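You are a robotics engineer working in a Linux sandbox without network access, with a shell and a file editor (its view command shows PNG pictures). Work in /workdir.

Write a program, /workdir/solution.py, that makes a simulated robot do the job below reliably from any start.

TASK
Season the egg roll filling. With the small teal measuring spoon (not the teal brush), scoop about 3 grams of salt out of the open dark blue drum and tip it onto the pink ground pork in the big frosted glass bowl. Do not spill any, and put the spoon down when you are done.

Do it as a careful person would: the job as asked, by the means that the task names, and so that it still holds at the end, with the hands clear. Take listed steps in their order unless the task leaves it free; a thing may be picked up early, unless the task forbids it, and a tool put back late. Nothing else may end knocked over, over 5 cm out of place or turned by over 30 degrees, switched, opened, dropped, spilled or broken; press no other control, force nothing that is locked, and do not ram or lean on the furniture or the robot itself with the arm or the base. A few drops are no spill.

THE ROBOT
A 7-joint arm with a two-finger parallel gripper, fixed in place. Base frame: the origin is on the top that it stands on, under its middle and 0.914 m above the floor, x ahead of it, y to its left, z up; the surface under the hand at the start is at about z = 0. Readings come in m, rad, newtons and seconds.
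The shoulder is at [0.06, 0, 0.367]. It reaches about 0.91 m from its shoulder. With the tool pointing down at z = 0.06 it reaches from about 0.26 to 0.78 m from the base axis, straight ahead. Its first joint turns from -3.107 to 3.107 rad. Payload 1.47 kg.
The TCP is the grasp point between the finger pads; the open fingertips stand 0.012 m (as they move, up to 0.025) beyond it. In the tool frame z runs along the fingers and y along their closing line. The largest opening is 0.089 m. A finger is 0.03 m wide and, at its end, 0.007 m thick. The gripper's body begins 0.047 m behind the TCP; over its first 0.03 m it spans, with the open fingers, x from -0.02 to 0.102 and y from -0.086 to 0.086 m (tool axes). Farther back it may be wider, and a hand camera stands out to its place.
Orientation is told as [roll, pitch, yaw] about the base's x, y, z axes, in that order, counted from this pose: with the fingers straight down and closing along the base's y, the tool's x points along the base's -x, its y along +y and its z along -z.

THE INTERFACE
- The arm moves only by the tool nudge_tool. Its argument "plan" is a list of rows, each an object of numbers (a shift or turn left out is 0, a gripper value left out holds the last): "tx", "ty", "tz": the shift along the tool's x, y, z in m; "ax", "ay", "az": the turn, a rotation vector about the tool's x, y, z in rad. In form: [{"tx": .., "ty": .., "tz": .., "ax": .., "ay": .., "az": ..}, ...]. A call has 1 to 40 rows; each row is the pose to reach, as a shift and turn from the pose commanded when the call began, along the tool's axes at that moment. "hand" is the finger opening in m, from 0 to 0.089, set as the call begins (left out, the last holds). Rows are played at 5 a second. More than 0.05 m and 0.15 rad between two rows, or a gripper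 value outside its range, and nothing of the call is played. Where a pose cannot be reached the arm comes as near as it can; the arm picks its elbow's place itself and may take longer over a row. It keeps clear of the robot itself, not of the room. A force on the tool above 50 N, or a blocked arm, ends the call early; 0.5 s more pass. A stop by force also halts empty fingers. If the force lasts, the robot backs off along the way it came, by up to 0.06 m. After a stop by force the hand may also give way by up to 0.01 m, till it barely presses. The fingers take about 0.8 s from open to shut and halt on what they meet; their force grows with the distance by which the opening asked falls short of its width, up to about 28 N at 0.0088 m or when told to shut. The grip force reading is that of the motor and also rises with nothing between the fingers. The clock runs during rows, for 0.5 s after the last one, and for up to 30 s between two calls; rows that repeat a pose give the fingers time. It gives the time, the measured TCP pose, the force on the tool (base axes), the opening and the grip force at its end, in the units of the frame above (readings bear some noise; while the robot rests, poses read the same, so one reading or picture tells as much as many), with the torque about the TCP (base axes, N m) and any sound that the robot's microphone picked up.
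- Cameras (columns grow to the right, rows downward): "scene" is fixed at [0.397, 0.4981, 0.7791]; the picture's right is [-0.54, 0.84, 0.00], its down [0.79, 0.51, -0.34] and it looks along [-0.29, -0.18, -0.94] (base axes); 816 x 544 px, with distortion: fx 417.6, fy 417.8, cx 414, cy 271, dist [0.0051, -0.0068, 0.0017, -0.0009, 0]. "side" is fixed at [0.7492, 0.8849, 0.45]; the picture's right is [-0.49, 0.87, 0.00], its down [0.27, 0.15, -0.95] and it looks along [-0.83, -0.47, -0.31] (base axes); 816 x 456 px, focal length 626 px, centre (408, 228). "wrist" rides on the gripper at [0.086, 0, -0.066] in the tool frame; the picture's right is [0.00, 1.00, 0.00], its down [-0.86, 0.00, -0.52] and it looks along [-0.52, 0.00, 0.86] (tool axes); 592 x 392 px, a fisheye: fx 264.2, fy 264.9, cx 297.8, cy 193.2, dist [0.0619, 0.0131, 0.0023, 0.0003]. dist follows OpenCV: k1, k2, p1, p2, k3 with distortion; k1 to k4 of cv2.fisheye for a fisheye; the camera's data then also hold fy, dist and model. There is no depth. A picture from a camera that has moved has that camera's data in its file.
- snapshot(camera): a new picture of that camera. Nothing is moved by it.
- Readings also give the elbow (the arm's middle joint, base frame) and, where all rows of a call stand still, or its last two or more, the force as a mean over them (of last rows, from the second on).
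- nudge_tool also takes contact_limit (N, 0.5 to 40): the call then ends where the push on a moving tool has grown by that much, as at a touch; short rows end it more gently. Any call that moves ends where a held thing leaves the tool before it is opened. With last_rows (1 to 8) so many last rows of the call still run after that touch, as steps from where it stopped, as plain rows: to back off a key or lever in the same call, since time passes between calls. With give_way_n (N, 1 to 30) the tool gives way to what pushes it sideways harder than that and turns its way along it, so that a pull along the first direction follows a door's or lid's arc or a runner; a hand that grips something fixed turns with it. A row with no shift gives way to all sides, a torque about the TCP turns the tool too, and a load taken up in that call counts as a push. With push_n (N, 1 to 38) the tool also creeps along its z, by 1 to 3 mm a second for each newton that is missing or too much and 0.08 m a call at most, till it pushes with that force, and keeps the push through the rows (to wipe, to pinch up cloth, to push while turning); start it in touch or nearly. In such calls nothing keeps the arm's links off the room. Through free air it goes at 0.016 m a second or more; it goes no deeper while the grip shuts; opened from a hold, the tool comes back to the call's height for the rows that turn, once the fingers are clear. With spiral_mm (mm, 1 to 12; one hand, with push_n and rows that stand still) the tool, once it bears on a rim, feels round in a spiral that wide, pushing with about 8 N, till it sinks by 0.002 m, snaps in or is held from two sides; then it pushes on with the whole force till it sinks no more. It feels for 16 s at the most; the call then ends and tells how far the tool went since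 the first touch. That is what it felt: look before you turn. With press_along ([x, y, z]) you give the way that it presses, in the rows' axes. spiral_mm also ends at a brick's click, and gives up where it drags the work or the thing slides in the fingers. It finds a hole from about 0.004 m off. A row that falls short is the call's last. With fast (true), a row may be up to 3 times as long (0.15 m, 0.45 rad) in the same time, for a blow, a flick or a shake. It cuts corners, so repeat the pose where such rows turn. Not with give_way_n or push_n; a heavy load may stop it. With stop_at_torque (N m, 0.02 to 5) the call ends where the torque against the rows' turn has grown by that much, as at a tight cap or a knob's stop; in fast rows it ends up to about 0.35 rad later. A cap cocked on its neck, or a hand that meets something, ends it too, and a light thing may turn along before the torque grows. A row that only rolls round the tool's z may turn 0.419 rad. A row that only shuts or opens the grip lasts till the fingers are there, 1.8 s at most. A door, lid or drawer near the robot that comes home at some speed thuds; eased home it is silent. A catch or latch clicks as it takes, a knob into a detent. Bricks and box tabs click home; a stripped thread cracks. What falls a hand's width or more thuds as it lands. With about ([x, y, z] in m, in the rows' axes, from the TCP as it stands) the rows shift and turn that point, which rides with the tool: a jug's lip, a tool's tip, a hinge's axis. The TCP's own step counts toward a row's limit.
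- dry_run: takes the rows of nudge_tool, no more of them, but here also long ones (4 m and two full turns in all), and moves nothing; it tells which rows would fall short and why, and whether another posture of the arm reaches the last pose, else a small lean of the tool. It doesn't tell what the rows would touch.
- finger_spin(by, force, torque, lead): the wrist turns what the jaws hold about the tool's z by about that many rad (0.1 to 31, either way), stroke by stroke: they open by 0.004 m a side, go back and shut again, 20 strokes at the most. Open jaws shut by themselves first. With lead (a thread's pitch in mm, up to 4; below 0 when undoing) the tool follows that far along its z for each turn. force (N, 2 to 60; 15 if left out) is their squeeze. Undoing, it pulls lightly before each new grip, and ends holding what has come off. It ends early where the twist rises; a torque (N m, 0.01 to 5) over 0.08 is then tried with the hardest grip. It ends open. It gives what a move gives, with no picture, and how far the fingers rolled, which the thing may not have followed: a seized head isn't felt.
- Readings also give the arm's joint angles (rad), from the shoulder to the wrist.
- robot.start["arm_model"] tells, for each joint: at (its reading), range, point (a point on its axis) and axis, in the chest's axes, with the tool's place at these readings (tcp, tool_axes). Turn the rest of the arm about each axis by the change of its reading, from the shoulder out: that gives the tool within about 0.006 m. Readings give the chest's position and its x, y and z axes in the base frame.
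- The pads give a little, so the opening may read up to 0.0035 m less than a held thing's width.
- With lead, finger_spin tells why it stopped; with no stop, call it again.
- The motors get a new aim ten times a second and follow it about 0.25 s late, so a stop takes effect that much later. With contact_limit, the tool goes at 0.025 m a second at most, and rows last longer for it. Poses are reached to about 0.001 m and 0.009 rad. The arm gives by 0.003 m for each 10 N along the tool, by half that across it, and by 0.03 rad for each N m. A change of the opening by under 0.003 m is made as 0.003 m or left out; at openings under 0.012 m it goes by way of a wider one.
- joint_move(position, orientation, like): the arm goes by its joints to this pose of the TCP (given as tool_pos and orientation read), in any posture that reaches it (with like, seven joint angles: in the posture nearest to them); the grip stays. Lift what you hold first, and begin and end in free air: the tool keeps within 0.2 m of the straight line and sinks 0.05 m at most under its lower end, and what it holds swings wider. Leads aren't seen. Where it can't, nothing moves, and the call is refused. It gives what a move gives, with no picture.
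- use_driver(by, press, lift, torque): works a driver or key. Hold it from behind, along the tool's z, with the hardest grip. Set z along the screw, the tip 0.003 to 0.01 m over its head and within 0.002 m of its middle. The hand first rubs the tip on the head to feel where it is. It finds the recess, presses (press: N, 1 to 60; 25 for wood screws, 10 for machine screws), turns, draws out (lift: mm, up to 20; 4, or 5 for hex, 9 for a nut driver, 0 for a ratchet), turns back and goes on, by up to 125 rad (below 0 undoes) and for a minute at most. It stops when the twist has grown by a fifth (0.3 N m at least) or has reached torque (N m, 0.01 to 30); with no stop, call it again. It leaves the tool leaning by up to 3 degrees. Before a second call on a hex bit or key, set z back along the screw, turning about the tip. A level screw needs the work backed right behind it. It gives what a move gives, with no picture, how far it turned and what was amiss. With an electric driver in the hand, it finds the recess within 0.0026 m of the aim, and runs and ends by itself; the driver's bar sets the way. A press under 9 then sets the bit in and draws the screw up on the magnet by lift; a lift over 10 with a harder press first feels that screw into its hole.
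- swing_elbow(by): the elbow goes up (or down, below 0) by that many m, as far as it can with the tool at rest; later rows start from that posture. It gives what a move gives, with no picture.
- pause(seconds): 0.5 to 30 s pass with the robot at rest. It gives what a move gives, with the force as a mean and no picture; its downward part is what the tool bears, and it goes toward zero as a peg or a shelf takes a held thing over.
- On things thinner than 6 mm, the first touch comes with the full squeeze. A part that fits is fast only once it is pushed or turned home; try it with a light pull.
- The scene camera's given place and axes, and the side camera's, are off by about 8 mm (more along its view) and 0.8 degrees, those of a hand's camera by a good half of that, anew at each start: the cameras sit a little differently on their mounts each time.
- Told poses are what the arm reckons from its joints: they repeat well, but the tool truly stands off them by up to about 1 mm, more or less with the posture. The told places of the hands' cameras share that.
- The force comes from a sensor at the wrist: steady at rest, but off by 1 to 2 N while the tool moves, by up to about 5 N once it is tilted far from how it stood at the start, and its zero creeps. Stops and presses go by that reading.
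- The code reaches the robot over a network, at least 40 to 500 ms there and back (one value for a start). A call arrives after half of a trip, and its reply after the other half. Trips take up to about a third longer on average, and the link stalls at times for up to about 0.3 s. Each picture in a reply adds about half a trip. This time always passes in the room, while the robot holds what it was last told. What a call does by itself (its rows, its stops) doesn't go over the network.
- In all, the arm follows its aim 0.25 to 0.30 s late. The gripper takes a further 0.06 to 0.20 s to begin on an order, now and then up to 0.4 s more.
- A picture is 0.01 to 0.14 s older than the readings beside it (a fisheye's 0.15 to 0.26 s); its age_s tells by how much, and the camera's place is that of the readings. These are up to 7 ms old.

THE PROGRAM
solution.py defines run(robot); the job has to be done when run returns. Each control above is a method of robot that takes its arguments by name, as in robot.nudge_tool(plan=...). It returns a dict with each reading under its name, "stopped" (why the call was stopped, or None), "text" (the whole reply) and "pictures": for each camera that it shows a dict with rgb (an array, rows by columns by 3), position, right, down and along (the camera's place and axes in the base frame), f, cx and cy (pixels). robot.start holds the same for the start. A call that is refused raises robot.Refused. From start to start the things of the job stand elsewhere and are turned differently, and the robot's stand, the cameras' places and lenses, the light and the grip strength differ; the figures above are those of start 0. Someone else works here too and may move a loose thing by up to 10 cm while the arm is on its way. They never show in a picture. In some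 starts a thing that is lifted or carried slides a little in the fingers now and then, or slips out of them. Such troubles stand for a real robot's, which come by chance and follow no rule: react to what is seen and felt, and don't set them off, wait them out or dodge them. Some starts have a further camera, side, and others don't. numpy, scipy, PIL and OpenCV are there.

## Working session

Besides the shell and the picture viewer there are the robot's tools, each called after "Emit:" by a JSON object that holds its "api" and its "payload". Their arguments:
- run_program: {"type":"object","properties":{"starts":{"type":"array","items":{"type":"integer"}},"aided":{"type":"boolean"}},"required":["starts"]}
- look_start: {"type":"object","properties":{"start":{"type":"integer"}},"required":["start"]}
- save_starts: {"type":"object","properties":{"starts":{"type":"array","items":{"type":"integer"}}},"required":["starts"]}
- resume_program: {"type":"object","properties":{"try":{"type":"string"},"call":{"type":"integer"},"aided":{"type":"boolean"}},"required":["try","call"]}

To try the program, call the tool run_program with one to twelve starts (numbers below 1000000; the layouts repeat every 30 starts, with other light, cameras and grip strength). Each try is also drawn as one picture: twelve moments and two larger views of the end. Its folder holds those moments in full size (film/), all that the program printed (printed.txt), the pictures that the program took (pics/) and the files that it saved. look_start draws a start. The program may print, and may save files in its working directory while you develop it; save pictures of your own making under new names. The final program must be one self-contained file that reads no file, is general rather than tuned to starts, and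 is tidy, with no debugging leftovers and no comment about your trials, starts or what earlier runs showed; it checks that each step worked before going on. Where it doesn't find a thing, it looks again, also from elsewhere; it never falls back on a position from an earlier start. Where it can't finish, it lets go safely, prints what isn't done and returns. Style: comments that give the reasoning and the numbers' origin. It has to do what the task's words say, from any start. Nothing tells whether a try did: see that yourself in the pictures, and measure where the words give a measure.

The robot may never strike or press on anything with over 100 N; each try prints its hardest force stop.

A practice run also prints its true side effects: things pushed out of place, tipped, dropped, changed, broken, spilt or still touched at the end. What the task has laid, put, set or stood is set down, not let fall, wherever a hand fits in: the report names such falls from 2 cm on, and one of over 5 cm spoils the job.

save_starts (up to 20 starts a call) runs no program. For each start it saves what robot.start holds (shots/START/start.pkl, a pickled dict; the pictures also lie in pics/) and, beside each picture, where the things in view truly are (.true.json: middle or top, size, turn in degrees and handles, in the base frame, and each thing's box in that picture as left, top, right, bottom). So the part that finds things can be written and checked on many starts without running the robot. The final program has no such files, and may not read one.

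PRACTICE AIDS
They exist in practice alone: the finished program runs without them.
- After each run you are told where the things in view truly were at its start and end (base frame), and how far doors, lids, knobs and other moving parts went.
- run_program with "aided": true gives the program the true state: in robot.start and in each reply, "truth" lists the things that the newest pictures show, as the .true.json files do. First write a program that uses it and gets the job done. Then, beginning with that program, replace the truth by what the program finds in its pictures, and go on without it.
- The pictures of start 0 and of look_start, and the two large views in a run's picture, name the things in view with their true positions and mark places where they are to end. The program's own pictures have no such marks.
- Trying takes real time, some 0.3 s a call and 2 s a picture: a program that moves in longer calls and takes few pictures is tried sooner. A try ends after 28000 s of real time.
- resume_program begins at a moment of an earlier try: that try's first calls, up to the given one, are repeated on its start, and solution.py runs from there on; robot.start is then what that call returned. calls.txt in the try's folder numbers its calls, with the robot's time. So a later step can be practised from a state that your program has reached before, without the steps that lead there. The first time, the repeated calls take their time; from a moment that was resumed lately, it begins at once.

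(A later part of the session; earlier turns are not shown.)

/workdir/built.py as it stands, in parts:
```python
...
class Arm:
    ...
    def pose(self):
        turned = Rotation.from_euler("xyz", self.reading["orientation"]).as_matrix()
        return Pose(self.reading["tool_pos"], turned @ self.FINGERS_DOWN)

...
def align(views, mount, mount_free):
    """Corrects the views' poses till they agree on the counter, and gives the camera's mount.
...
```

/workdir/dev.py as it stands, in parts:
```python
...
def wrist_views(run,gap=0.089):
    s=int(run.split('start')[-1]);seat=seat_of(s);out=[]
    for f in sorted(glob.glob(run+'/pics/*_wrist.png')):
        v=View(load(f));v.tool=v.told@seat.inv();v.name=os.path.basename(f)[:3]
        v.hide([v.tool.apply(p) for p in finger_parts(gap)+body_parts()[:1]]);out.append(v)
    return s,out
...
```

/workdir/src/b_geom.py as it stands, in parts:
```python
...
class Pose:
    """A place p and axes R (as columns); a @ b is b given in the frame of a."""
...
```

Emit:
{"api": "run_program", "payload": {"starts": [183,184,185,186,187,188,189,190,191,192,195,209]}}

```text
start 183: the program ran to its end; ended at 312 s after 136 calls; force stops 0; side effects: none; picture: runs/058_start183/film.png
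truly, at the start (base frame, m): teal measuring spoon middle [0.263, 0.403, 0.003], turned -151.0 degrees; salt drum middle [0.438, 0.212, 0.064], turned -45.0 degrees; frosted glass bowl middle [0.421, 0.535, 0.078], turned -45.0 degrees; teal pastry brush middle [0.127, 0.426, 0.062], turned 64.0 degrees; onion piece middle [0.35, 0.594, 0.022], turned -15.0 degrees; cutting board middle [0.468, 0.57, 0.008], turned -36.0 degrees; brush cup middle [0.12, 0.41, 0.038], turned -45.0 degrees; carrot piece middle [0.274, 0.608, 0.023], turned -25.0 degrees; egg roll middle [0.288, 0.094, 0.018], turned 42.0 degrees; garlic powder jar middle [0.707, 0.446, 0.056], turned -30.0 degrees; egg roll wrapper middle [0.141, 0.226, 0.005], its own corners [[0.014, 0.236, 0.003], [0.128, 0.1, 0.005], [0.266, 0.214, 0.005], [0.151, 0.351, 0.004]], 100% lying open; egg roll middle [0.32, 0.063, 0.018], turned 45.0 degrees; egg roll wrapper middle [0.143, 0.222, 0.002], its own corners [[0.016, 0.218, 0.002], [0.146, 0.096, 0.001], [0.268, 0.226, 0.002], [0.138, 0.348, 0.002]], 100% lying open; egg roll wrapper middle [0.14, 0.22, 0.004], its own corners [[0.013, 0.211, 0.004], [0.147, 0.094, 0.004], [0.264, 0.228, 0.004], [0.13, 0.345, 0.004]], 100% lying open; egg roll wrapper middle [0.139, 0.226, 0.003], its own corners [[0.011, 0.232, 0.002], [0.13, 0.1, 0.002], [0.263, 0.218, 0.003], [0.144, 0.351, 0.002]], 100% lying open
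truly, at the end (base frame, m): teal measuring spoon middle [0.309, 0.342, 0.003], turned -178.0 degrees; salt drum middle [0.438, 0.212, 0.064], turned -45.0 degrees; frosted glass bowl middle [0.421, 0.535, 0.078], turned -45.0 degrees; teal pastry brush middle [0.127, 0.426, 0.062], turned 64.0 degrees; brush cup middle [0.12, 0.41, 0.038], turned -45.0 degrees; cornstarch lid middle [-0.069, 0.419, 0.148], turned -45.0 degrees; egg roll wrapper middle [0.141, 0.226, 0.005], its own corners [[0.014, 0.236, 0.003], [0.128, 0.1, 0.005], [0.266, 0.214, 0.005], [0.151, 0.351, 0.004]], 100% lying open; egg roll wrapper middle [0.14, 0.22, 0.004], its own corners [[0.013, 0.211, 0.004], [0.147, 0.094, 0.004], [0.264, 0.228, 0.004], [0.13, 0.345, 0.004]], 100% lying open; egg roll wrapper middle [0.139, 0.226, 0.003], its own corners [[0.011, 0.232, 0.002], [0.13, 0.1, 0.002], [0.263, 0.218, 0.003], [0.144, 0.351, 0.002]], 100% lying open; egg roll wrapper middle [0.143, 0.222, 0.002], its own corners [[0.016, 0.218, 0.002], [0.146, 0.096, 0.001], [0.268, 0.226, 0.002], [0.138, 0.348, 0.002]], 100% lying open
66 surve ; 90 begin ; 98 begin 0.26 sw [0.07,3.14,-0.35,0.0]; 119 pick True; 123 begin 0.52 tr [0.32,0.38]; 138 put_d ; 143 find_ [0.319, 0.378]; 153 begin 0.24 sw [0.09,0.0,0.79,0.0]; [167 nudge_tool z0.046 None oint 3, 7 at its end (1 is at the shoulder); short by 0.004 m and 0.017 rad)
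joi] 167 touch 17; 167 pick False; 175 find_ [0.319, 0.378]; 185 begin 0.09 sw [0.09,0.0,0.79,0.0]; 207 pick True; w2.2=0.04; 216 begin 0.27 tr [5.5,0.96]; w4.5=2.31; w4.8=2.59; w5.1=3.07; 270 begin 0.31 tr ; w5.1=0.00; 286 turn_ True; 291 begin -0.30 tr [0.36,0.34]; 304 put_d ; 309 find_ [0.356, 0.345]; About 3.1 g of salt are on the pork, and the spoon is put down.

start 184: the program ran to its end; ended at 710 s after 328 calls; force stops 0; side effects: none; picture: runs/058_start184/film.png
truly, at the start (base frame, m): teal measuring spoon middle [0.32, 0.285, 0.003], turned -20.0 degrees; salt drum middle [0.474, 0.177, 0.064], turned -45.0 degrees; frosted glass bowl middle [0.457, 0.499, 0.078], turned -45.0 degrees; teal pastry brush middle [0.162, 0.391, 0.062], turned 64.0 degrees; carrot piece middle [0.31, 0.573, 0.023], turned -25.0 degrees; brush cup middle [0.155, 0.375, 0.038], turned -45.0 degrees; cutting board middle [0.503, 0.535, 0.008], turned -36.0 degrees; carrot piece middle [0.281, 0.563, 0.02], turned 55.0 degrees
truly, at the end (base frame, m): teal measuring spoon middle [0.673, 0.25, 0.003], turned -113.0 degrees; salt drum middle [0.474, 0.177, 0.064], turned -45.0 degrees; frosted glass bowl middle [0.457, 0.499, 0.078], turned -45.0 degrees; egg middle [0.692, 0.054, 0.025], turned -56.0 degrees; garlic powder jar middle [0.742, 0.41, 0.056], turned -30.0 degrees; white plate middle [0.745, 0.059, 0.012], turned -45.0 degrees; egg middle [0.735, 0.013, 0.025], turned -88.0 degrees
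truly, parts that move: linen drawer slides from 0 (shut) to 360 (open) mm: 0 at the start, 0 to 0 on the way, 0 at the end
73 surve ; 98 begin ; 106 begin 0.43 sw [0.05,0.0,0.0,0.0]; 129 pick True; 137 begin 0.58 tr [0.29,0.34]; 152 put_d ; 158 find_ [0.294, 0.334]; 169 begin 0.22 sw [0.09,0.0,0.79,0.0]; [191 nudge_tool z0.153 stopped in row 10: the held thing left the tool; t ] Mishap: the spoon slipped out of the fingers.
199 find_ [0.295, 0.303]; 208 begin 0.15 sw [0.09,0.0,0.79,0.0]; 230 pick True; w2.2=0.07; 260 begin 0.29 sw [5.5,0.96]; 262 moved -8,-2; 278 moved -7,-2; w4.5=0.21; 293 moved -7,-2; w7.0=1.07; 309 moved -5,-2; w8.4=2.41; 324 moved -5,0; w8.7=2.58; 330 begin 0.31 tr ; w8.7=0.00; 347 turn_ True; 365 begin -0.17 sw [0.34,0.39]; [370 nudge_tool z0.057 stopped in row 4: the held thing left the tool; th ] Mishap: the spoon slipped out of the fingers.
398 find_ [0.321, 0.371]; 400 begin ; 408 begin 0.26 sw [0.07,3.14,-0.35,0.0]; 431 pick True; 438 begin 0.68 tr [0.37,0.31]; 452 put_d ; 458 find_ [0.373, 0.311]; 468 begin 0.30 sw [0.09,0.0,0.79,0.0]; [489 nudge_tool z0.082 stopped in row 5: the held thing left the tool; th ] Mishap: the spoon slipped out of the fingers.
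498 find_ [0.378, 0.308]; 507 begin 0.11 sw [0.09,0.0,0.79,0.0]; [529 nudge_tool z0.082 stopped in row 5: the held thing left the tool; th ] Mishap: the spoon slipped out of the fingers.
537 find_ [0.379, 0.305]; 539 begin ; 550 begin 0.36 sw [0.05,3.14,0.0,0.0]; 573 pick True; 586 begin 0.55 tr [0.68,0.32]; 600 put_d ; 606 find_ [0.676, 0.316]; [610 nudge_tool z0.378 None m can: row 10 (row 10: the arm is stretched; short by 0.008 m and 0.0 rad)
joint] 619 begin 0.43 sw [0.09,0.0,0.79,0.0]; [641 nudge_tool z0.123 stopped in row 8: the held thing left the tool; th ] Mishap: the spoon slipped out of the fingers.
649 find_ [0.669, 0.298]; 658 begin 0.30 sw [0.09,0.0,0.79,0.0]; 681 pick True; w8.7=0.11; 686 begin 0.40 tr [0.7,0.3]; 701 put_d ; 707 find_ [0.695, 0.296]; About 2.6 g of salt are on the pork, and the spoon is put down.

start 185: the program ran to its end; ended at 315 s after 128 calls; force stops 0; side effects: none; picture: runs/058_start185/film.png
truly, at the start (base frame, m): teal measuring spoon middle [0.002, 0.496, 0.003], turned -24.0 degrees; salt drum middle [0.26, 0.46, 0.064], turned 0.0 degrees; frosted glass bowl middle [0.02, 0.676, 0.078], turned 0.0 degrees; egg roll middle [0.372, 0.27, 0.018], turned 96.0 degrees; egg roll middle [0.327, 0.27, 0.018], turned 93.0 degrees; steel tray middle [0.33, 0.27, 0.009], turned 0.0 degrees; egg roll middle [0.282, 0.27, 0.018], turned 90.0 degrees; egg roll middle [0.237, 0.27, 0.018], turned 87.0 degrees; egg middle [0.502, 0.527, 0.025], turned -11.0 degrees; egg middle [0.561, 0.529, 0.025], turned -43.0 degrees; kitchen scale middle [0.67, 0.3, 0.009], turned 0.0 degrees; white plate middle [0.535, 0.568, 0.012], turned 0.0 degrees; kitchen scale tare button middle [0.725, 0.214, 0.019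], slid to -0.0 (shut 0.0, open 0.002)
truly, at the end (base frame, m): teal measuring spoon middle [0.109, 0.435, 0.003], turned -51.0 degrees; salt drum middle [0.26, 0.46, 0.064], turned 0.0 degrees; frosted glass bowl middle [0.02, 0.676, 0.078], turned 0.0 degrees; teal pastry brush middle [-0.112, 0.391, 0.062], turned 109.0 degrees; egg roll middle [0.237, 0.27, 0.018], turned 87.0 degrees; egg roll wrapper middle [0.041, 0.26, 0.005], its own corners [[-0.057, 0.177, 0.003], [0.12, 0.161, 0.005], [0.136, 0.339, 0.005], [-0.041, 0.355, 0.004]], 100% lying open; egg roll middle [0.282, 0.27, 0.018], turned 90.0 degrees; egg roll wrapper middle [0.043, 0.255, 0.004], its own corners [[-0.04, 0.158, 0.004], [0.137, 0.17, 0.004], [0.126, 0.348, 0.004], [-0.052, 0.336, 0.004]], 100% lying open; egg roll wrapper middle [0.044, 0.259, 0.002], its own corners [[-0.043, 0.165, 0.002], [0.135, 0.171, 0.001], [0.13, 0.349, 0.002], [-0.048, 0.343, 0.002]], 100% lying open; brush cup middle [-0.105, 0.375, 0.038], turned 0.0 degrees
truly, parts that move: kitchen scale tare button slides from 0 (shut) to 2 (open) mm: -0 at the start, -0 to -0 on the way, -0 at the end
72 surve ; 98 begin ; 105 begin -0.05 sw [0.09,3.14,-0.61,0.0]; [125 nudge_tool z0.076 stopped in row 5: the held thing left the tool; th ] Mishap: the spoon slipped out of the fingers.
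134 find_ [-0.038, 0.513]; 147 begin 0.02 sw [0.09,0.0,0.79,0.0]; 170 pick True; w2.2=0.09; 180 begin 0.36 tr [2.88,0.96]; w4.5=3.82; 202 begin 0.32 tr ; w4.5=0.14; 217 turn_ True; 224 begin 0.37 tr [2.88,0.96]; w6.7=2.22; w7.0=2.69; 266 begin -0.32 tr ; 267 moved -5,-4; w7.0=0.02; 286 turn_ True; 291 begin 0.12 tr [0.08,0.48]; 305 put_d ; 312 find_ [0.081, 0.472]; About 2.7 g of salt are on the pork, and the spoon is put down.

start 186: the program ran to its end; ended at 308 s after 131 calls; force stops 0; side effects: none; picture: runs/058_start186/film.png
truly, at the start (base frame, m): teal measuring spoon middle [0.39, 0.327, 0.003], turned -33.0 degrees; salt drum middle [0.474, 0.177, 0.064], turned -45.0 degrees; frosted glass bowl middle [0.457, 0.499, 0.078], turned -45.0 degrees; teal pastry brush middle [0.162, 0.391, 0.062], turned 64.0 degrees; brush cup middle [0.155, 0.375, 0.038], turned -45.0 degrees; carrot piece middle [0.31, 0.573, 0.023], turned -25.0 degrees; carrot piece middle [0.281, 0.563, 0.02], turned 55.0 degrees; cornstarch lid middle [-0.034, 0.383, 0.148], turned -45.0 degrees; cutting board middle [0.503, 0.535, 0.008], turned -36.0 degrees; egg roll wrapper middle [0.177, 0.19, 0.005], its own corners [[0.049, 0.201, 0.003], [0.163, 0.065, 0.005], [0.301, 0.179, 0.005], [0.186, 0.315, 0.004]], 100% lying open; egg roll wrapper middle [0.174, 0.19, 0.003], its own corners [[0.046, 0.197, 0.002], [0.165, 0.064, 0.002], [0.298, 0.183, 0.003], [0.179, 0.316, 0.002]], 100% lying open; egg roll wrapper middle [0.179, 0.187, 0.002], its own corners [[0.051, 0.182, 0.002], [0.181, 0.061, 0.001], [0.303, 0.191, 0.002], [0.173, 0.312, 0.002]], 100% lying open; egg roll wrapper middle [0.175, 0.185, 0.004], its own corners [[0.048,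 0.176, 0.004], [0.182, 0.059, 0.004], [0.3, 0.193, 0.004], [0.165, 0.31, 0.004]], 100% lying open
truly, at the end (base frame, m): teal measuring spoon middle [0.556, 0.242, 0.003], turned -34.0 degrees; salt drum middle [0.474, 0.177, 0.064], turned -45.0 degrees; frosted glass bowl middle [0.457, 0.499, 0.078], turned -45.0 degrees; egg middle [0.692, 0.054, 0.025], turned -56.0 degrees
truly, parts that move: linen drawer slides from 0 (shut) to 360 (open) mm: 0 at the start, 0 to 0 on the way, 0 at the end
66 surve ; 90 begin ; 90 begin ; 99 begin 0.06 sw [0.32,0.28]; 118 slide ; 127 find_ [0.319, 0.285]; 127 begin ; 137 begin 0.43 sw [0.05,0.0,0.0,0.0]; 158 pick True; 167 begin 0.49 tr [0.69,0.28]; 181 put_d ; 186 find_ [0.687, 0.275]; 194 begin 0.43 sw [0.09,0.0,0.79,0.0]; 215 pick True; w2.2=0.00; 224 begin 0.35 tr [2.09,0.96]; 240 moved -7,-0; w4.5=1.67; w5.4=3.24; 262 begin 0.32 tr ; 263 moved -2,-4; 280 moved -10,0; w5.4=0.00; 280 turn_ True; 285 begin -0.01 tr [0.52,0.27]; 299 put_d ; 304 find_ [0.516, 0.269]; [307 nudge_tool z0.363 None arm can: row 9 (row 9: the arm is stretched; short by 0.022 m and 0.0 rad)
joint] About 3.2 g of salt are on the pork, and the spoon is put down.

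start 187: the program ran to its end; ended at 390 s after 186 calls; force stops 0; side effects: none; picture: runs/058_start187/film.png
truly, at the start (base frame, m): teal measuring spoon middle [0.086, 0.462, 0.003], turned 125.0 degrees; salt drum middle [0.26, 0.46, 0.064], turned 0.0 degrees; frosted glass bowl middle [0.02, 0.676, 0.078], turned 0.0 degrees; egg roll middle [0.372, 0.27, 0.018], turned 96.0 degrees; egg roll middle [0.327, 0.27, 0.018], turned 93.0 degrees; steel tray middle [0.33, 0.27, 0.009], turned 0.0 degrees; egg roll middle [0.282, 0.27, 0.018], turned 90.0 degrees; egg roll middle [0.237, 0.27, 0.018], turned 87.0 degrees; kitchen scale middle [0.67, 0.3, 0.009], turned 0.0 degrees; egg middle [0.502, 0.527, 0.025], turned -11.0 degrees; egg middle [0.561, 0.529, 0.025], turned -43.0 degrees; kitchen scale tare button middle [0.725, 0.214, 0.019], slid to -0.0 (shut 0.0, open 0.002); white plate middle [0.535, 0.568, 0.012], turned 0.0 degrees
truly, at the end (base frame, m): teal measuring spoon middle [0.07, 0.445, 0.003], turned -41.0 degrees; salt drum middle [0.26, 0.46, 0.064], turned 0.0 degrees; frosted glass bowl middle [0.02, 0.676, 0.078], turned 0.0 degrees; teal pastry brush middle [-0.112, 0.391, 0.062], turned 109.0 degrees; brush cup middle [-0.105, 0.375, 0.038], turned 0.0 degrees; egg roll wrapper middle [0.041, 0.26, 0.005], its own corners [[-0.057, 0.177, 0.003], [0.12, 0.161, 0.005], [0.136, 0.339, 0.005], [-0.041, 0.355, 0.004]], 100% lying open; egg roll middle [0.237, 0.27, 0.018], turned 87.0 degrees; egg roll wrapper middle [0.043, 0.255, 0.004], its own corners [[-0.04, 0.158, 0.004], [0.137, 0.17, 0.004], [0.126, 0.348, 0.004], [-0.052, 0.336, 0.004]], 100% lying open; egg roll wrapper middle [0.044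, 0.259, 0.002], its own corners [[-0.043, 0.165, 0.002], [0.135, 0.171, 0.001], [0.13, 0.349, 0.002], [-0.048, 0.343, 0.002]], 100% lying open; egg roll wrapper middle [0.038, 0.258, 0.003], its own corners [[-0.056, 0.172, 0.002], [0.121, 0.162, 0.002], [0.132, 0.34, 0.003], [-0.046, 0.35, 0.002]], 100% lying open
truly, parts that move: kitchen scale tare button slides from 0 (shut) to 2 (open) mm: -0 at the start, -0 to -0 on the way, -0 at the end
90 surve ; 120 begin ; 128 begin 0.28 sw [0.05,0.0,-0.35,0.0]; [149 nudge_tool z0.103 stopped in row 7: the held thing left the tool; th ] Mishap: the spoon slipped out of the fingers.
156 find_ [0.145, 0.438]; 158 begin ; 165 begin 0.17 sw [0.05,0.0,0.0,0.17]; 186 pick True; 201 begin 0.47 tr [0.32,0.58]; 214 put_d ; 219 find_ [0.322, 0.573]; [222 nudge_tool z0.388 None m can: row 11 (row 11: the arm is stretched; short by 0.022 m and 0.0 rad)
joint] 228 begin 0.43 sw [0.09,0.0,0.79,0.0]; [247 nudge_tool z0.075 stopped in row 4: the held thing left the tool; th ] Mishap: the spoon slipped out of the fingers.
255 find_ [0.323, 0.572]; 263 begin 0.43 sw [0.09,0.0,0.79,0.0]; [282 nudge_tool z0.082 stopped in row 5: the held thing left the tool; th ] Mishap: the spoon slipped out of the fingers.
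289 find_ [0.324, 0.568]; 297 begin 0.43 sw [0.09,0.0,0.79,0.0]; 318 pick True; w2.2=0.24; 326 begin 0.37 tr [2.88,0.96]; 342 moved -5,-5; w4.3=2.90; 348 begin 0.24 tr ; w4.3=0.08; 364 turn_ True; 369 begin 0.00 tr [0.03,0.48]; 377 touch 3; 382 put_d ; 387 find_ [0.035, 0.475]; About 2.9 g of salt are on the pork, and the spoon is put down.

start 188: the program ran to its end; ended at 360 s after 167 calls; force stops 0; side effects: none; picture: runs/058_start188/film.png
truly, at the start (base frame, m): teal measuring spoon middle [0.068, 0.462, 0.003], turned -141.0 degrees; salt drum middle [0.26, 0.46, 0.064], turned 0.0 degrees; frosted glass bowl middle [0.02, 0.676, 0.078], turned 0.0 degrees; egg roll middle [0.237, 0.27, 0.018], turned 87.0 degrees; egg roll middle [0.282, 0.27, 0.018], turned 90.0 degrees; egg roll middle [0.327, 0.27, 0.018], turned 93.0 degrees; steel tray middle [0.33, 0.27, 0.009], turned 0.0 degrees; egg roll middle [0.372, 0.27, 0.018], turned 96.0 degrees; egg roll wrapper middle [0.041, 0.26, 0.005], its own corners [[-0.057, 0.177, 0.003], [0.12, 0.161, 0.005], [0.136, 0.339, 0.005], [-0.041, 0.355, 0.004]], 100% lying open; egg roll wrapper middle [0.043, 0.255, 0.004], its own corners [[-0.04, 0.158, 0.004], [0.137, 0.17, 0.004], [0.126, 0.348, 0.004], [-0.052, 0.336, 0.004]], 100% lying open; egg roll wrapper middle [0.044, 0.259, 0.002], its own corners [[-0.043, 0.165, 0.002], [0.135, 0.171, 0.001], [0.13, 0.349, 0.002], [-0.048, 0.343, 0.002]], 100% lying open; egg roll wrapper middle [0.038, 0.258, 0.003], its own corners [[-0.056, 0.172, 0.002], [0.121, 0.162, 0.002], [0.132, 0.34, 0.003], [-0.046, 0.35, 0.002]], 100% lying open
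truly, at the end (base frame, m): teal measuring spoon middle [0.137, 0.519, 0.003], turned -131.0 degrees; salt drum middle [0.26, 0.46, 0.064], turned 0.0 degrees; frosted glass bowl middle [0.02, 0.676, 0.078], turned 0.0 degrees; teal pastry brush middle [-0.112, 0.391, 0.062], turned 109.0 degrees; egg roll middle [0.237, 0.27, 0.018], turned 87.0 degrees; brush cup middle [-0.105, 0.375, 0.038], turned 0.0 degrees; egg roll wrapper middle [0.041, 0.26, 0.005], its own corners [[-0.057, 0.177, 0.003], [0.12, 0.161, 0.005], [0.136, 0.339, 0.005], [-0.041, 0.355, 0.004]], 100% lying open
60 surve ; 84 begin ; 89 begin 0.23 sw [0.09,0.0,0.35,0.0]; 109 pick True; 115 begin 0.63 tr [0.16,0.49]; 128 put_d ; 134 find_ [0.15, 0.491]; 140 begin 0.24 sw [0.09,0.0,0.79,0.0]; [159 nudge_tool z0.133 stopped in row 9: the held thing left the tool; th ] Mishap: the spoon slipped out of the fingers.
166 find_ [0.13, 0.461]; 168 begin ; 179 begin 0.16 sw [0.05,3.14,0.35,0.0]; 199 pick True; 210 begin 0.55 tr [0.16,0.47]; 223 put_d ; 228 find_ [0.161, 0.468]; 238 begin 0.25 sw [0.09,0.0,0.79,0.0]; 258 pick True; w2.2=0.22; 266 begin 0.30 tr [0.0,0.96]; 282 moved -5,-3; w4.3=2.16; 297 moved -9,-3; w4.7=2.10; w5.6=3.11; 317 begin 0.04 tr ; 318 moved -3,-5; w5.6=0.03; 333 turn_ True; 338 begin -0.05 tr [0.17,0.56]; 347 touch 2; 352 put_d ; 357 find_ [0.17, 0.556]; About 3.1 g of salt are on the pork, and the spoon is put down.

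start 189: the program ran to its end; ended at 213 s after 104 calls; force stops 0; side effects: none; picture: runs/058_start189/film.png
truly, at the start (base frame, m): teal measuring spoon middle [0.072, 0.42, 0.003], turned -136.0 degrees; salt drum middle [0.26, 0.46, 0.064], turned 0.0 degrees; frosted glass bowl middle [0.02, 0.676, 0.078], turned 0.0 degrees; egg roll wrapper middle [0.041, 0.26, 0.005], its own corners [[-0.057, 0.177, 0.003], [0.12, 0.161, 0.005], [0.136, 0.339, 0.005], [-0.041, 0.355, 0.004]], 100% lying open; egg roll wrapper middle [0.043, 0.255, 0.004], its own corners [[-0.04, 0.158, 0.004], [0.137, 0.17, 0.004], [0.126, 0.348, 0.004], [-0.052, 0.336, 0.004]], 100% lying open; egg roll wrapper middle [0.044, 0.259, 0.002], its own corners [[-0.043, 0.165, 0.002], [0.135, 0.171, 0.001], [0.13, 0.349, 0.002], [-0.048, 0.343, 0.002]], 100% lying open; egg roll wrapper middle [0.038, 0.258, 0.003], its own corners [[-0.056, 0.172, 0.002], [0.121, 0.162, 0.002], [0.132, 0.34, 0.003], [-0.046, 0.35, 0.002]], 100% lying open; egg roll middle [0.237, 0.27, 0.018], turned 87.0 degrees; teal pastry brush middle [-0.112, 0.391, 0.062], turned 109.0 degrees; brush cup middle [-0.105, 0.375, 0.038], turned 0.0 degrees; egg roll middle [0.282, 0.27, 0.018], turned 90.0 degrees; egg roll middle [0.327, 0.27, 0.018], turned 93.0 degrees; steel tray middle [0.33, 0.27, 0.009], turned 0.0 degrees; cornstarch lid middle [-0.245, 0.247, 0.148], turned 0.0 degrees; egg roll middle [0.372, 0.27, 0.018], turned 96.0 degrees; cornstarch canister middle [-0.245, 0.247, 0.076], turned 0.0 degrees
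truly, at the end (base frame, m): teal measuring spoon middle [0.103, 0.432, 0.003], turned -52.0 degrees; salt drum middle [0.26, 0.46, 0.064], turned 0.0 degrees; frosted glass bowl middle [0.02, 0.676, 0.078], turned 0.0 degrees; teal pastry brush middle [-0.112, 0.391, 0.062], turned 109.0 degrees; egg roll middle [0.237, 0.27, 0.018], turned 87.0 degrees; brush cup middle [-0.105, 0.375, 0.038], turned 0.0 degrees; egg roll wrapper middle [0.041, 0.26, 0.005], its own corners [[-0.057, 0.177, 0.003], [0.12, 0.161, 0.005], [0.136, 0.339, 0.005], [-0.041, 0.355, 0.004]], 100% lying open; egg roll wrapper middle [0.043, 0.255, 0.004], its own corners [[-0.04, 0.158, 0.004], [0.137, 0.17, 0.004], [0.126, 0.348, 0.004], [-0.052, 0.336, 0.004]], 100% lying open; egg roll wrapper middle [0.044, 0.259, 0.002], its own corners [[-0.043, 0.165, 0.002], [0.135, 0.171, 0.001], [0.13, 0.349, 0.002], [-0.048, 0.343, 0.002]], 100% lying open; egg roll wrapper middle [0.038, 0.258, 0.003], its own corners [[-0.056, 0.172, 0.002], [0.121, 0.162, 0.002], [0.132, 0.34, 0.003], [-0.046, 0.35, 0.002]], 100% lying open
64 surve ; 100 begin -0.07 sw [0.08,0.0,0.66,0.0]; 121 pick True; w2.2=0.04; 129 begin 0.35 tr [0.0,0.96]; 145 moved -11,-0; w4.5=1.69; 160 moved -6,-1; w5.3=2.84; 168 begin -0.03 tr ; 169 moved -1,-3; 187 moved -4,-1; w5.3=0.05; 187 turn_ True; 191 begin 0.11 tr [0.07,0.47]; 200 touch 2; 204 put_d ; 210 find_ [0.074, 0.469]; About 2.8 g of salt are on the pork, and the spoon is put down.

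start 190: the program ran to its end; ended at 276 s after 122 calls; force stops 0; side effects: none; picture: runs/058_start190/film.png
truly, at the start (base frame, m): teal measuring spoon middle [0.054, 0.474, 0.003], turned 34.0 degrees; salt drum middle [0.26, 0.46, 0.064], turned 0.0 degrees; frosted glass bowl middle [0.02, 0.676, 0.078], turned 0.0 degrees; egg roll middle [0.237, 0.27, 0.018], turned 87.0 degrees; egg roll middle [0.282, 0.27, 0.018], turned 90.0 degrees; egg roll middle [0.327, 0.27, 0.018], turned 93.0 degrees; steel tray middle [0.33, 0.27, 0.009], turned 0.0 degrees; egg roll middle [0.372, 0.27, 0.018], turned 96.0 degrees; egg roll wrapper middle [0.041, 0.26, 0.005], its own corners [[-0.057, 0.177, 0.003], [0.12, 0.161, 0.005], [0.136, 0.339, 0.005], [-0.041, 0.355, 0.004]], 100% lying open; egg roll wrapper middle [0.044, 0.259, 0.002], its own corners [[-0.043, 0.165, 0.002], [0.135, 0.171, 0.001], [0.13, 0.349, 0.002], [-0.048, 0.343, 0.002]], 100% lying open; egg roll wrapper middle [0.043, 0.255, 0.004], its own corners [[-0.04, 0.158, 0.004], [0.137, 0.17, 0.004], [0.126, 0.348, 0.004], [-0.052, 0.336, 0.004]], 100% lying open; egg roll wrapper middle [0.038, 0.258, 0.003], its own corners [[-0.056, 0.172, 0.002], [0.121, 0.162, 0.002], [0.132, 0.34, 0.003], [-0.046, 0.35, 0.002]], 100% lying open; egg roll wrapper middle [0.041, 0.257, 0.001], its own corners [[-0.051, 0.168, 0.001], [0.128, 0.164, 0.001], [0.132, 0.343, 0.001], [-0.047, 0.346, 0.001]], 100% lying open; teal pastry brush middle [-0.112, 0.391, 0.062], turned 109.0 degrees; egg middle [0.502, 0.527, 0.025], turned -11.0 degrees; brush cup middle [-0.105, 0.375, 0.038], turned 0.0 degrees
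truly, at the end (base frame, m): teal measuring spoon middle [0.006, 0.494, 0.003], turned -22.0 degrees; salt drum middle [0.26, 0.46, 0.064], turned 0.0 degrees; frosted glass bowl middle [0.02, 0.676, 0.078], turned 0.0 degrees; teal pastry brush middle [-0.112, 0.391, 0.062], turned 109.0 degrees; brush cup middle [-0.105, 0.375, 0.038], turned 0.0 degrees; cornstarch lid middle [-0.245, 0.247, 0.148], turned 0.0 degrees; egg roll wrapper middle [0.041, 0.26, 0.005], its own corners [[-0.057, 0.177, 0.003], [0.12, 0.161, 0.005], [0.136, 0.339, 0.005], [-0.041, 0.355, 0.004]], 100% lying open; egg roll wrapper middle [0.043, 0.255, 0.004], its own corners [[-0.04, 0.158, 0.004], [0.137, 0.17, 0.004], [0.126, 0.348, 0.004], [-0.052, 0.336, 0.004]], 100% lying open; egg roll wrapper middle [0.044, 0.259, 0.002], its own corners [[-0.043, 0.165, 0.002], [0.135, 0.171, 0.001], [0.13, 0.349, 0.002], [-0.048, 0.343, 0.002]], 100% lying open; carrot piece middle [-0.149, 0.597, 0.02], turned 100.0 degrees
60 surve ; 86 begin ; 91 begin -0.01 sw [0.03,3.14,0.35,0.17]; 112 pick True; 123 begin 0.35 tr [0.31,0.65]; 136 put_d ; 141 find_ [0.308, 0.65]; [144 nudge_tool z0.336 None arm can: row 8 (row 8: the arm is stretched; short by 0.025 m and 0.0 rad)
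joint] 153 begin 0.43 sw [0.09,0.0,0.79,0.0]; 172 pick True; w2.2=0.06; 180 begin 0.37 tr [2.88,0.96]; w4.5=2.43; w4.8=2.49; w5.5=2.78; 233 begin 0.20 tr ; w5.5=0.00; 250 turn_ True; 254 begin -0.18 tr [-0.04,0.51]; 268 put_d ; 273 find_ [-0.04, 0.513]; About 2.8 g of salt are on the pork, and the spoon is put down.

start 191: the program ran to its end; ended at 230 s after 119 calls; force stops 0; side effects: none; picture: runs/058_start191/film.png
truly, at the start (base frame, m): teal measuring spoon middle [0.281, 0.281, 0.003], turned -62.0 degrees; salt drum middle [0.474, 0.177, 0.064], turned -45.0 degrees; frosted glass bowl middle [0.457, 0.499, 0.078], turned -45.0 degrees; teal pastry brush middle [0.162, 0.391, 0.062], turned 64.0 degrees; onion piece middle [0.386, 0.559, 0.022], turned -15.0 degrees; cutting board middle [0.503, 0.535, 0.008], turned -36.0 degrees; brush cup middle [0.155, 0.375, 0.038], turned -45.0 degrees; carrot piece middle [0.31, 0.573, 0.023], turned -25.0 degrees; carrot piece middle [0.281, 0.563, 0.02], turned 55.0 degrees
truly, at the end (base frame, m): teal measuring spoon middle [0.37, 0.283, 0.003], turned 147.0 degrees; salt drum middle [0.474, 0.177, 0.064], turned -45.0 degrees; frosted glass bowl middle [0.457, 0.499, 0.078], turned -45.0 degrees; teal pastry brush middle [0.162, 0.391, 0.062], turned 64.0 degrees; brush cup middle [0.155, 0.375, 0.038], turned -45.0 degrees; egg roll wrapper middle [0.177, 0.19, 0.005], its own corners [[0.049, 0.201, 0.003], [0.163, 0.065, 0.005], [0.301, 0.179, 0.005], [0.186, 0.315, 0.004]], 100% lying open; cornstarch lid middle [-0.034, 0.383, 0.148], turned -45.0 degrees; egg roll wrapper middle [0.175, 0.185, 0.004], its own corners [[0.048, 0.176, 0.004], [0.182, 0.059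, 0.004], [0.3, 0.193, 0.004], [0.165, 0.31, 0.004]], 100% lying open; egg roll wrapper middle [0.174, 0.19, 0.003], its own corners [[0.046, 0.197, 0.002], [0.165, 0.064, 0.002], [0.298, 0.183, 0.003], [0.179, 0.316, 0.002]], 100% lying open; egg roll wrapper middle [0.179, 0.187, 0.002], its own corners [[0.051, 0.182, 0.002], [0.181, 0.061, 0.001], [0.303, 0.191, 0.002], [0.173, 0.312, 0.002]], 100% lying open; egg roll wrapper middle [0.175, 0.188, 0.001], its own corners [[0.047, 0.19, 0.001], [0.171, 0.061, 0.001], [0.3, 0.185, 0.001], [0.176, 0.313, 0.001]], 100% lying open; egg roll middle [0.323, 0.059, 0.018], turned 42.0 degrees
60 surve ; 94 begin -0.10 sw [0.09,0.0,0.79,0.0]; 112 pick True; w2.2=0.12; 138 begin 0.29 sw [5.5,0.96]; w4.4=2.32; w4.7=2.58; w5.4=2.85; 188 begin 0.30 tr ; w5.4=0.00; 203 turn_ True; 208 begin -0.24 tr [0.41,0.26]; 222 put_d ; 227 find_ [0.41, 0.256]; About 2.8 g of salt are on the pork, and the spoon is put down.

start 192: the program ran to its end; ended at 416 s after 151 calls; force stops 0; side effects: none; picture: runs/058_start192/film.png
truly, at the start (base frame, m): teal measuring spoon middle [0.381, 0.333, 0.003], turned -39.0 degrees; salt drum middle [0.474, 0.177, 0.064], turned -45.0 degrees; frosted glass bowl middle [0.457, 0.499, 0.078], turned -45.0 degrees; teal pastry brush middle [0.162, 0.391, 0.062], turned 64.0 degrees; brush cup middle [0.155, 0.375, 0.038], turned -45.0 degrees; cornstarch lid middle [-0.034, 0.383, 0.148], turned -45.0 degrees; carrot piece middle [0.281, 0.563, 0.02], turned 55.0 degrees; carrot piece middle [0.31, 0.573, 0.023], turned -25.0 degrees; big fluted bowl middle [0.116, 0.607, 0.054], turned -45.0 degrees; cornstarch canister middle [-0.034, 0.383, 0.076], turned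 -45.0 degrees; egg roll wrapper middle [0.177, 0.19, 0.005], its own corners [[0.049, 0.201, 0.003], [0.163, 0.065, 0.005], [0.301, 0.179, 0.005], [0.186, 0.315, 0.004]], 100% lying open; egg roll wrapper middle [0.174, 0.19, 0.003], its own corners [[0.046, 0.197, 0.002], [0.165, 0.064, 0.002], [0.298, 0.183, 0.003], [0.179, 0.316, 0.002]], 100% lying open; egg roll wrapper middle [0.175, 0.185, 0.004], its own corners [[0.048, 0.176, 0.004], [0.182, 0.059, 0.004], [0.3, 0.193, 0.004], [0.165, 0.31, 0.004]], 100% lying open; egg roll wrapper middle [0.179, 0.187, 0.002], its own corners [[0.051, 0.182, 0.002], [0.181, 0.061, 0.001], [0.303, 0.191, 0.002], [0.173, 0.312, 0.002]], 100% lying open; oyster sauce cap middle [-0.16, 0.513, 0.29], turned 67.0 degrees; garlic powder lid middle [0.265, 0.675, 0.008], turned -45.0 degrees
truly, at the end (base frame, m): teal measuring spoon middle [0.509, 0.256, 0.003], turned -33.0 degrees; salt drum middle [0.474, 0.177, 0.064], turned -45.0 degrees; frosted glass bowl middle [0.457, 0.499, 0.078], turned -45.0 degrees; egg middle [0.692, 0.054, 0.025], turned -56.0 degrees; garlic powder jar middle [0.742, 0.41, 0.056], turned -30.0 degrees
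80 surve ; 107 begin ; 107 begin ; 118 begin 0.07 sw [0.31,0.29]; 139 slide ; 150 find_ [0.329, 0.326]; 150 begin ; 158 begin -0.07 sw [0.05,0.0,0.0,-0.17]; 185 pick True; 194 begin 0.52 tr [0.67,0.31]; 209 put_d ; 216 find_ [0.671, 0.312]; 224 begin 0.44 sw [0.09,0.0,0.79,0.0]; 249 pick True; w2.2=0.05; 259 begin 0.36 tr [2.09,0.96]; w4.5=2.49; w4.8=3.47; 300 begin 0.31 tr ; w4.8=0.10; 316 turn_ True; 323 begin 0.37 tr [2.36,0.96]; w7.0=1.08; w8.4=2.86; 365 begin 0.19 tr ; w8.4=0.02; 384 turn_ True; 391 begin -0.12 tr [0.47,0.28]; 406 put_d ; 413 find_ [0.468, 0.283]; About 2.9 g of salt are on the pork, and the spoon is put down.

start 195: the program ran to its end; ended at 261 s after 126 calls; force stops 0; side effects: none; picture: runs/058_start195/film.png
truly, at the start (base frame, m): teal measuring spoon middle [0.128, 0.515, 0.003], turned 172.0 degrees; salt drum middle [0.26, 0.46, 0.064], turned 0.0 degrees; frosted glass bowl middle [0.02, 0.676, 0.078], turned 0.0 degrees; oyster sauce cap middle [-0.426, 0.25, 0.29], turned 112.0 degrees; cornstarch lid middle [-0.245, 0.247, 0.148], turned 0.0 degrees; big fluted bowl middle [-0.297, 0.511, 0.054], turned 0.0 degrees; teal pastry brush middle [-0.112, 0.391, 0.062], turned 109.0 degrees; oyster sauce bottle middle [-0.426, 0.25, 0.147], turned 112.0 degrees; cornstarch canister middle [-0.245, 0.247, 0.076], turned 0.0 degrees; brush cup middle [-0.105, 0.375, 0.038], turned 0.0 degrees; carrot piece middle [-0.149, 0.597, 0.02], turned 100.0 degrees; carrot piece middle [-0.136, 0.624, 0.023], turned 20.0 degrees; garlic powder lid middle [-0.24, 0.665, 0.008], turned 0.0 degrees; onion piece middle [-0.072, 0.668, 0.022], turned 30.0 degrees; frying pan middle [-0.673, 0.514, 0.115], turned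 133.0 degrees
truly, at the end (base frame, m): teal measuring spoon middle [0.13, 0.484, 0.003], turned -131.0 degrees; salt drum middle [0.26, 0.46, 0.064], turned 0.0 degrees; frosted glass bowl middle [0.02, 0.676, 0.078], turned 0.0 degrees; teal pastry brush middle [-0.112, 0.391, 0.062], turned 109.0 degrees; brush cup middle [-0.105, 0.375, 0.038], turned 0.0 degrees
58 surve ; 82 begin ; 82 begin ; 89 begin 0.06 sw [0.17,0.43]; 107 slide ; 114 find_ [0.171, 0.434]; 124 begin 0.20 sw [0.09,0.0,0.79,0.0]; [142 nudge_tool z0.103 stopped in row 6: the held thing left the tool; th ] Mishap: the spoon slipped out of the fingers.
149 find_ [0.16, 0.43]; 156 begin 0.06 sw [0.09,0.0,0.79,0.0]; 176 pick True; w2.2=0.00; 182 begin 0.33 tr [0.0,0.96]; 198 moved -5,-2; w4.5=1.56; 213 moved -5,-3; w5.5=3.31; 218 begin 0.32 tr ; 219 moved -8,-5; w5.5=0.00; 234 turn_ True; 240 begin -0.06 sw [0.16,0.52]; 249 touch 3; 254 put_d ; 258 find_ [0.159, 0.521]; About 3.3 g of salt are on the pork, and the spoon is put down.

start 209: the program ran to its end; ended at 594 s after 305 calls; force stops 0; side effects: none; picture: runs/058_start209/film.png
truly, at the start (base frame, m): teal measuring spoon middle [0.079, 0.26, 0.003], turned -137.0 degrees; salt drum middle [0.509, 0.142, 0.064], turned -45.0 degrees; frosted glass bowl middle [0.492, 0.464, 0.078], turned -45.0 degrees; teal pastry brush middle [0.198, 0.356, 0.062], turned 64.0 degrees; brush cup middle [0.191, 0.339, 0.038], turned -45.0 degrees; carrot piece middle [0.345, 0.537, 0.023], turned -25.0 degrees; cutting board middle [0.539, 0.499, 0.008], turned -36.0 degrees; carrot piece middle [0.317, 0.528, 0.02], turned 55.0 degrees; egg roll wrapper middle [0.212, 0.155, 0.005], its own corners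 [[0.085, 0.166, 0.003], [0.199, 0.029, 0.005], [0.336, 0.143, 0.005], [0.222, 0.28, 0.004]], 100% lying open; egg roll wrapper middle [0.214, 0.152, 0.002], its own corners [[0.086, 0.147, 0.002], [0.216, 0.025, 0.001], [0.339, 0.155, 0.002], [0.209, 0.277, 0.002]], 100% lying open; egg roll wrapper middle [0.209, 0.155, 0.003], its own corners [[0.081, 0.161, 0.002], [0.2, 0.029, 0.002], [0.334, 0.148, 0.003], [0.214, 0.28, 0.002]], 100% lying open; egg roll wrapper middle [0.211, 0.15, 0.004], its own corners [[0.084, 0.14, 0.004], [0.217, 0.024, 0.004], [0.335, 0.158, 0.004], [0.201, 0.275, 0.004]], 100% lying open; egg roll wrapper middle [0.211, 0.152, 0.001], its own corners [[0.083, 0.154, 0.001], [0.206, 0.026, 0.001], [0.335, 0.149, 0.001], [0.212, 0.278, 0.001]], 100% lying open; egg roll middle [0.358, 0.024, 0.018], turned 42.0 degrees
truly, at the end (base frame, m): teal measuring spoon middle [0.096, 0.296, 0.003], turned -105.0 degrees; salt drum middle [0.509, 0.142, 0.064], turned -45.0 degrees; frosted glass bowl middle [0.492, 0.464, 0.078], turned -45.0 degrees; teal pastry brush middle [0.198, 0.356, 0.062], turned 64.0 degrees; carrot piece middle [0.345, 0.537, 0.023], turned -25.0 degrees; cutting board middle [0.539, 0.499, 0.008], turned -36.0 degrees; carrot piece middle [0.317, 0.528, 0.02], turned 55.0 degrees
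62 surve ; 88 begin ; 88 begin ; 88 begin ; 96 begin -0.22 sw [0.0,2.62,0.35,-0.12]; [115 nudge_tool z0.087 stopped in row 5: the held thing left the tool; th ] Mishap: the spoon slipped out of the fingers.
122 find_ [0.127, 0.293]; 124 begin ; 124 begin ; 124 begin ; 135 begin 0.03 sw [0.0,0.0,0.0,0.12]; [156 nudge_tool z0.143 stopped in row 10: the held thing left the tool; t ] Mishap: the spoon slipped out of the fingers.
178 find_ [0.11, 0.344]; 180 begin ; 180 begin ; 180 begin ; 180 begin ; 180 begin ; Mishap: the hand can't get at the spoon.
243 surve ; 262 begin ; 262 begin ; 262 begin ; 262 begin ; 262 begin ; Mishap: the hand can't get at the spoon.
327 surve ; 347 begin ; 347 begin ; 347 begin ; 347 begin ; 347 begin ; Mishap: the hand can't get at the spoon.
410 surve ; 431 begin ; 431 begin ; 431 begin ; 431 begin ; 431 begin ; Mishap: the hand can't get at the spoon.
493 surve ; 512 begin ; 512 begin ; 512 begin ; 512 begin ; 512 begin ; Mishap: the hand can't get at the spoon.
573 surve ; 592 begin ; 592 begin ; 592 begin ; 592 begin ; 592 begin ; Mishap: the hand can't get at the spoon.
Not done: no salt has been put on the pork.
```

```bash
cd /workdir
cat > y.py <<'E'
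from dev import *
run='runs/058_start209'
calls=[l.split() for l in open(run+'/calls.txt')];names=[c[-1] for c in calls];pat='joint_move pause snapshot nudge_tool pause snapshot nudge_tool pause snapshot'.split()
at=[i for i in range(len(names)) if names[i:i+9]==pat]
V=wrist_views(run)[1][1:]
sts=[[V[names[:a+j].count('snapshot')] for j in (2,5,8)] for a in at]
for k,(a,st) in enumerate(zip(at,sts)): print(k,a,calls[a][1],st[0].name,np.mean([v.pose.p for v in st],0))
for nm,S in (('a',sts[:4]),('b',sts[5:9]),('c',sts[9:13])):
    mount=align([v for s in S for v in s],Pose(np.zeros(3),np.eye(3)),True)
    pickle.dump((S,mount),open(f'v/j209{nm}.pkl','wb'))
cv2.imwrite('v/a.png',cv2.resize(sts[5][0].rgb[...,::-1],None,fx=1.8,fy=1.8))
E
python y.py; cat src/b_geom.py | sed -n 1,85p
```

```text
0 1 5.5 005 [0.4228 0.3282 0.4708]
1 11 18.5 017 [0.515  0.1415 0.471 ]
2 21 34.9 029 [0.1351 0.3534 0.4708]
3 31 55.9 041 [0.3287 0.2424 0.4709]
4 83 167.3 105 [0.1712 0.3435 0.4708]
5 96 185.7 120 [0.1139 0.3567 0.4712]
6 106 198.4 131 [0.5119 0.1436 0.4708]
7 116 214.4 143 [0.1214 0.5007 0.4714]
8 126 236.9 154 [0.5056 0.3981 0.4707]
9 138 269.1 167 [0.1145 0.3571 0.4711]
10 148 283.0 178 [0.511  0.1428 0.471 ]
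11 158 299.7 189 [0.1319 0.5108 0.4712]
12 168 320.2 200 [0.5064 0.3973 0.4709]
13 180 352.8 213 [0.1145 0.357  0.4709]
14 190 366.0 224 [0.5106 0.1429 0.4711]
15 200 383.2 234 [0.1167 0.5008 0.4708]
16 210 402.8 245 [0.5052 0.3963 0.471 ]
17 222 436.6 259 [0.1143 0.3568 0.4711]
18 232 448.9 269 [0.5111 0.1435 0.4712]
19 242 464.4 280 [0.1268 0.5109 0.471 ]
20 252 485.3 291 [0.509  0.3975 0.4714]
21 264 517.9 304 [0.1142 0.3573 0.471 ]
22 274 530.2 314 [0.5109 0.143  0.4709]
23 284 546.2 325 [0.1168 0.5061 0.4709]
24 294 566.8 335 [0.5083 0.3975 0.4709]


class Trouble(Exception):
    """A step of the job failed in a way that trying again has not mended."""


# ------------------------------------------------------------------ geometry

class Pose:
    """A place p and axes R (as columns); a @ b is b given in the frame of a."""

    def __init__(self, p, R):
        self.p, self.R = np.asarray(p, float), np.asarray(R, float)

    def __matmul__(self, other):
        return Pose(self.p + self.R @ other.p, self.R @ other.R)

    def inv(self):
        return Pose(-self.R.T @ self.p, self.R.T)

    def apply(self, points):
        return np.asarray(points, float) @ self.R.T + self.p

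    def shifted(self, by):
        return Pose(self.p + by, self.R)

    def at_height(self, z):
        return Pose([self.p[0], self.p[1], z], self.R)


def turn(vector):
    return Rotation.from_rotvec(vector).as_matrix()


def turn_vector(R):
    return Rotation.from_matrix(R).as_rotvec()


def heading(azimuth):
    return np.array([np.cos(azimuth), np.sin(azimuth), 0.0])


def azimuth_of(v):
    return np.arctan2(v[1], v[0])


def wrap(angle):
    return (angle + np.pi) % (2 * np.pi) - np.pi


def level(xy, z):
    return np.array([xy[0], xy[1], z], float)


def apart(a, b):
    """Distance of two places as seen from above."""
    return float(np.hypot(a[0] - b[0], a[1] - b[1]))


def spoon_axes(azimuth, dip=0.0, roll=0.0):
    """x runs from the handle to the cup and dips below level; z is the way the cup opens."""
    return turn(UP * azimuth) @ turn([0, dip, 0]) @ turn([roll, 0, 0])


def tool_axes(azimuth, lean=0.0, roll=0.0):
    """Fingers down with the camera towards the azimuth; a lean points the fingers that way."""
    return turn(UP * azimuth) @ turn([roll, 0, 0]) @ turn([0, -lean, 0]) @ np.diag([1.0, -1, -1])


def fill_in(poses, step, turn_step):
    """The poses after the first, with as many between them as the two step sizes ask for."""
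    dense = []
    for a, b in zip(poses, poses[1:]):
        swing = turn_vector(a.R.T @ b.R)
        n = max(1, int(np.ceil(max(np.linalg.norm(b.p - a.p) / step, np.linalg.norm(swing) / turn_step))))
        shares = np.arange(1, n + 1)[:, None] / n
        dense += map(Pose, a.p + shares * (b.p - a.p), a.R @ turn(shares * swing))
    return dense


def plane_grid(centre, half, cell, z):
    """Points of a level square about the centre, indexed [x, y]."""
    steps = np.arange(-round(half / cell), round(half / cell) + 1) * cell
    x, y = np.meshgrid(centre[0] + steps, centre[1] + steps, indexing="ij")
    return np.stack([x, y, np.full_like(x, z)], -1)
```

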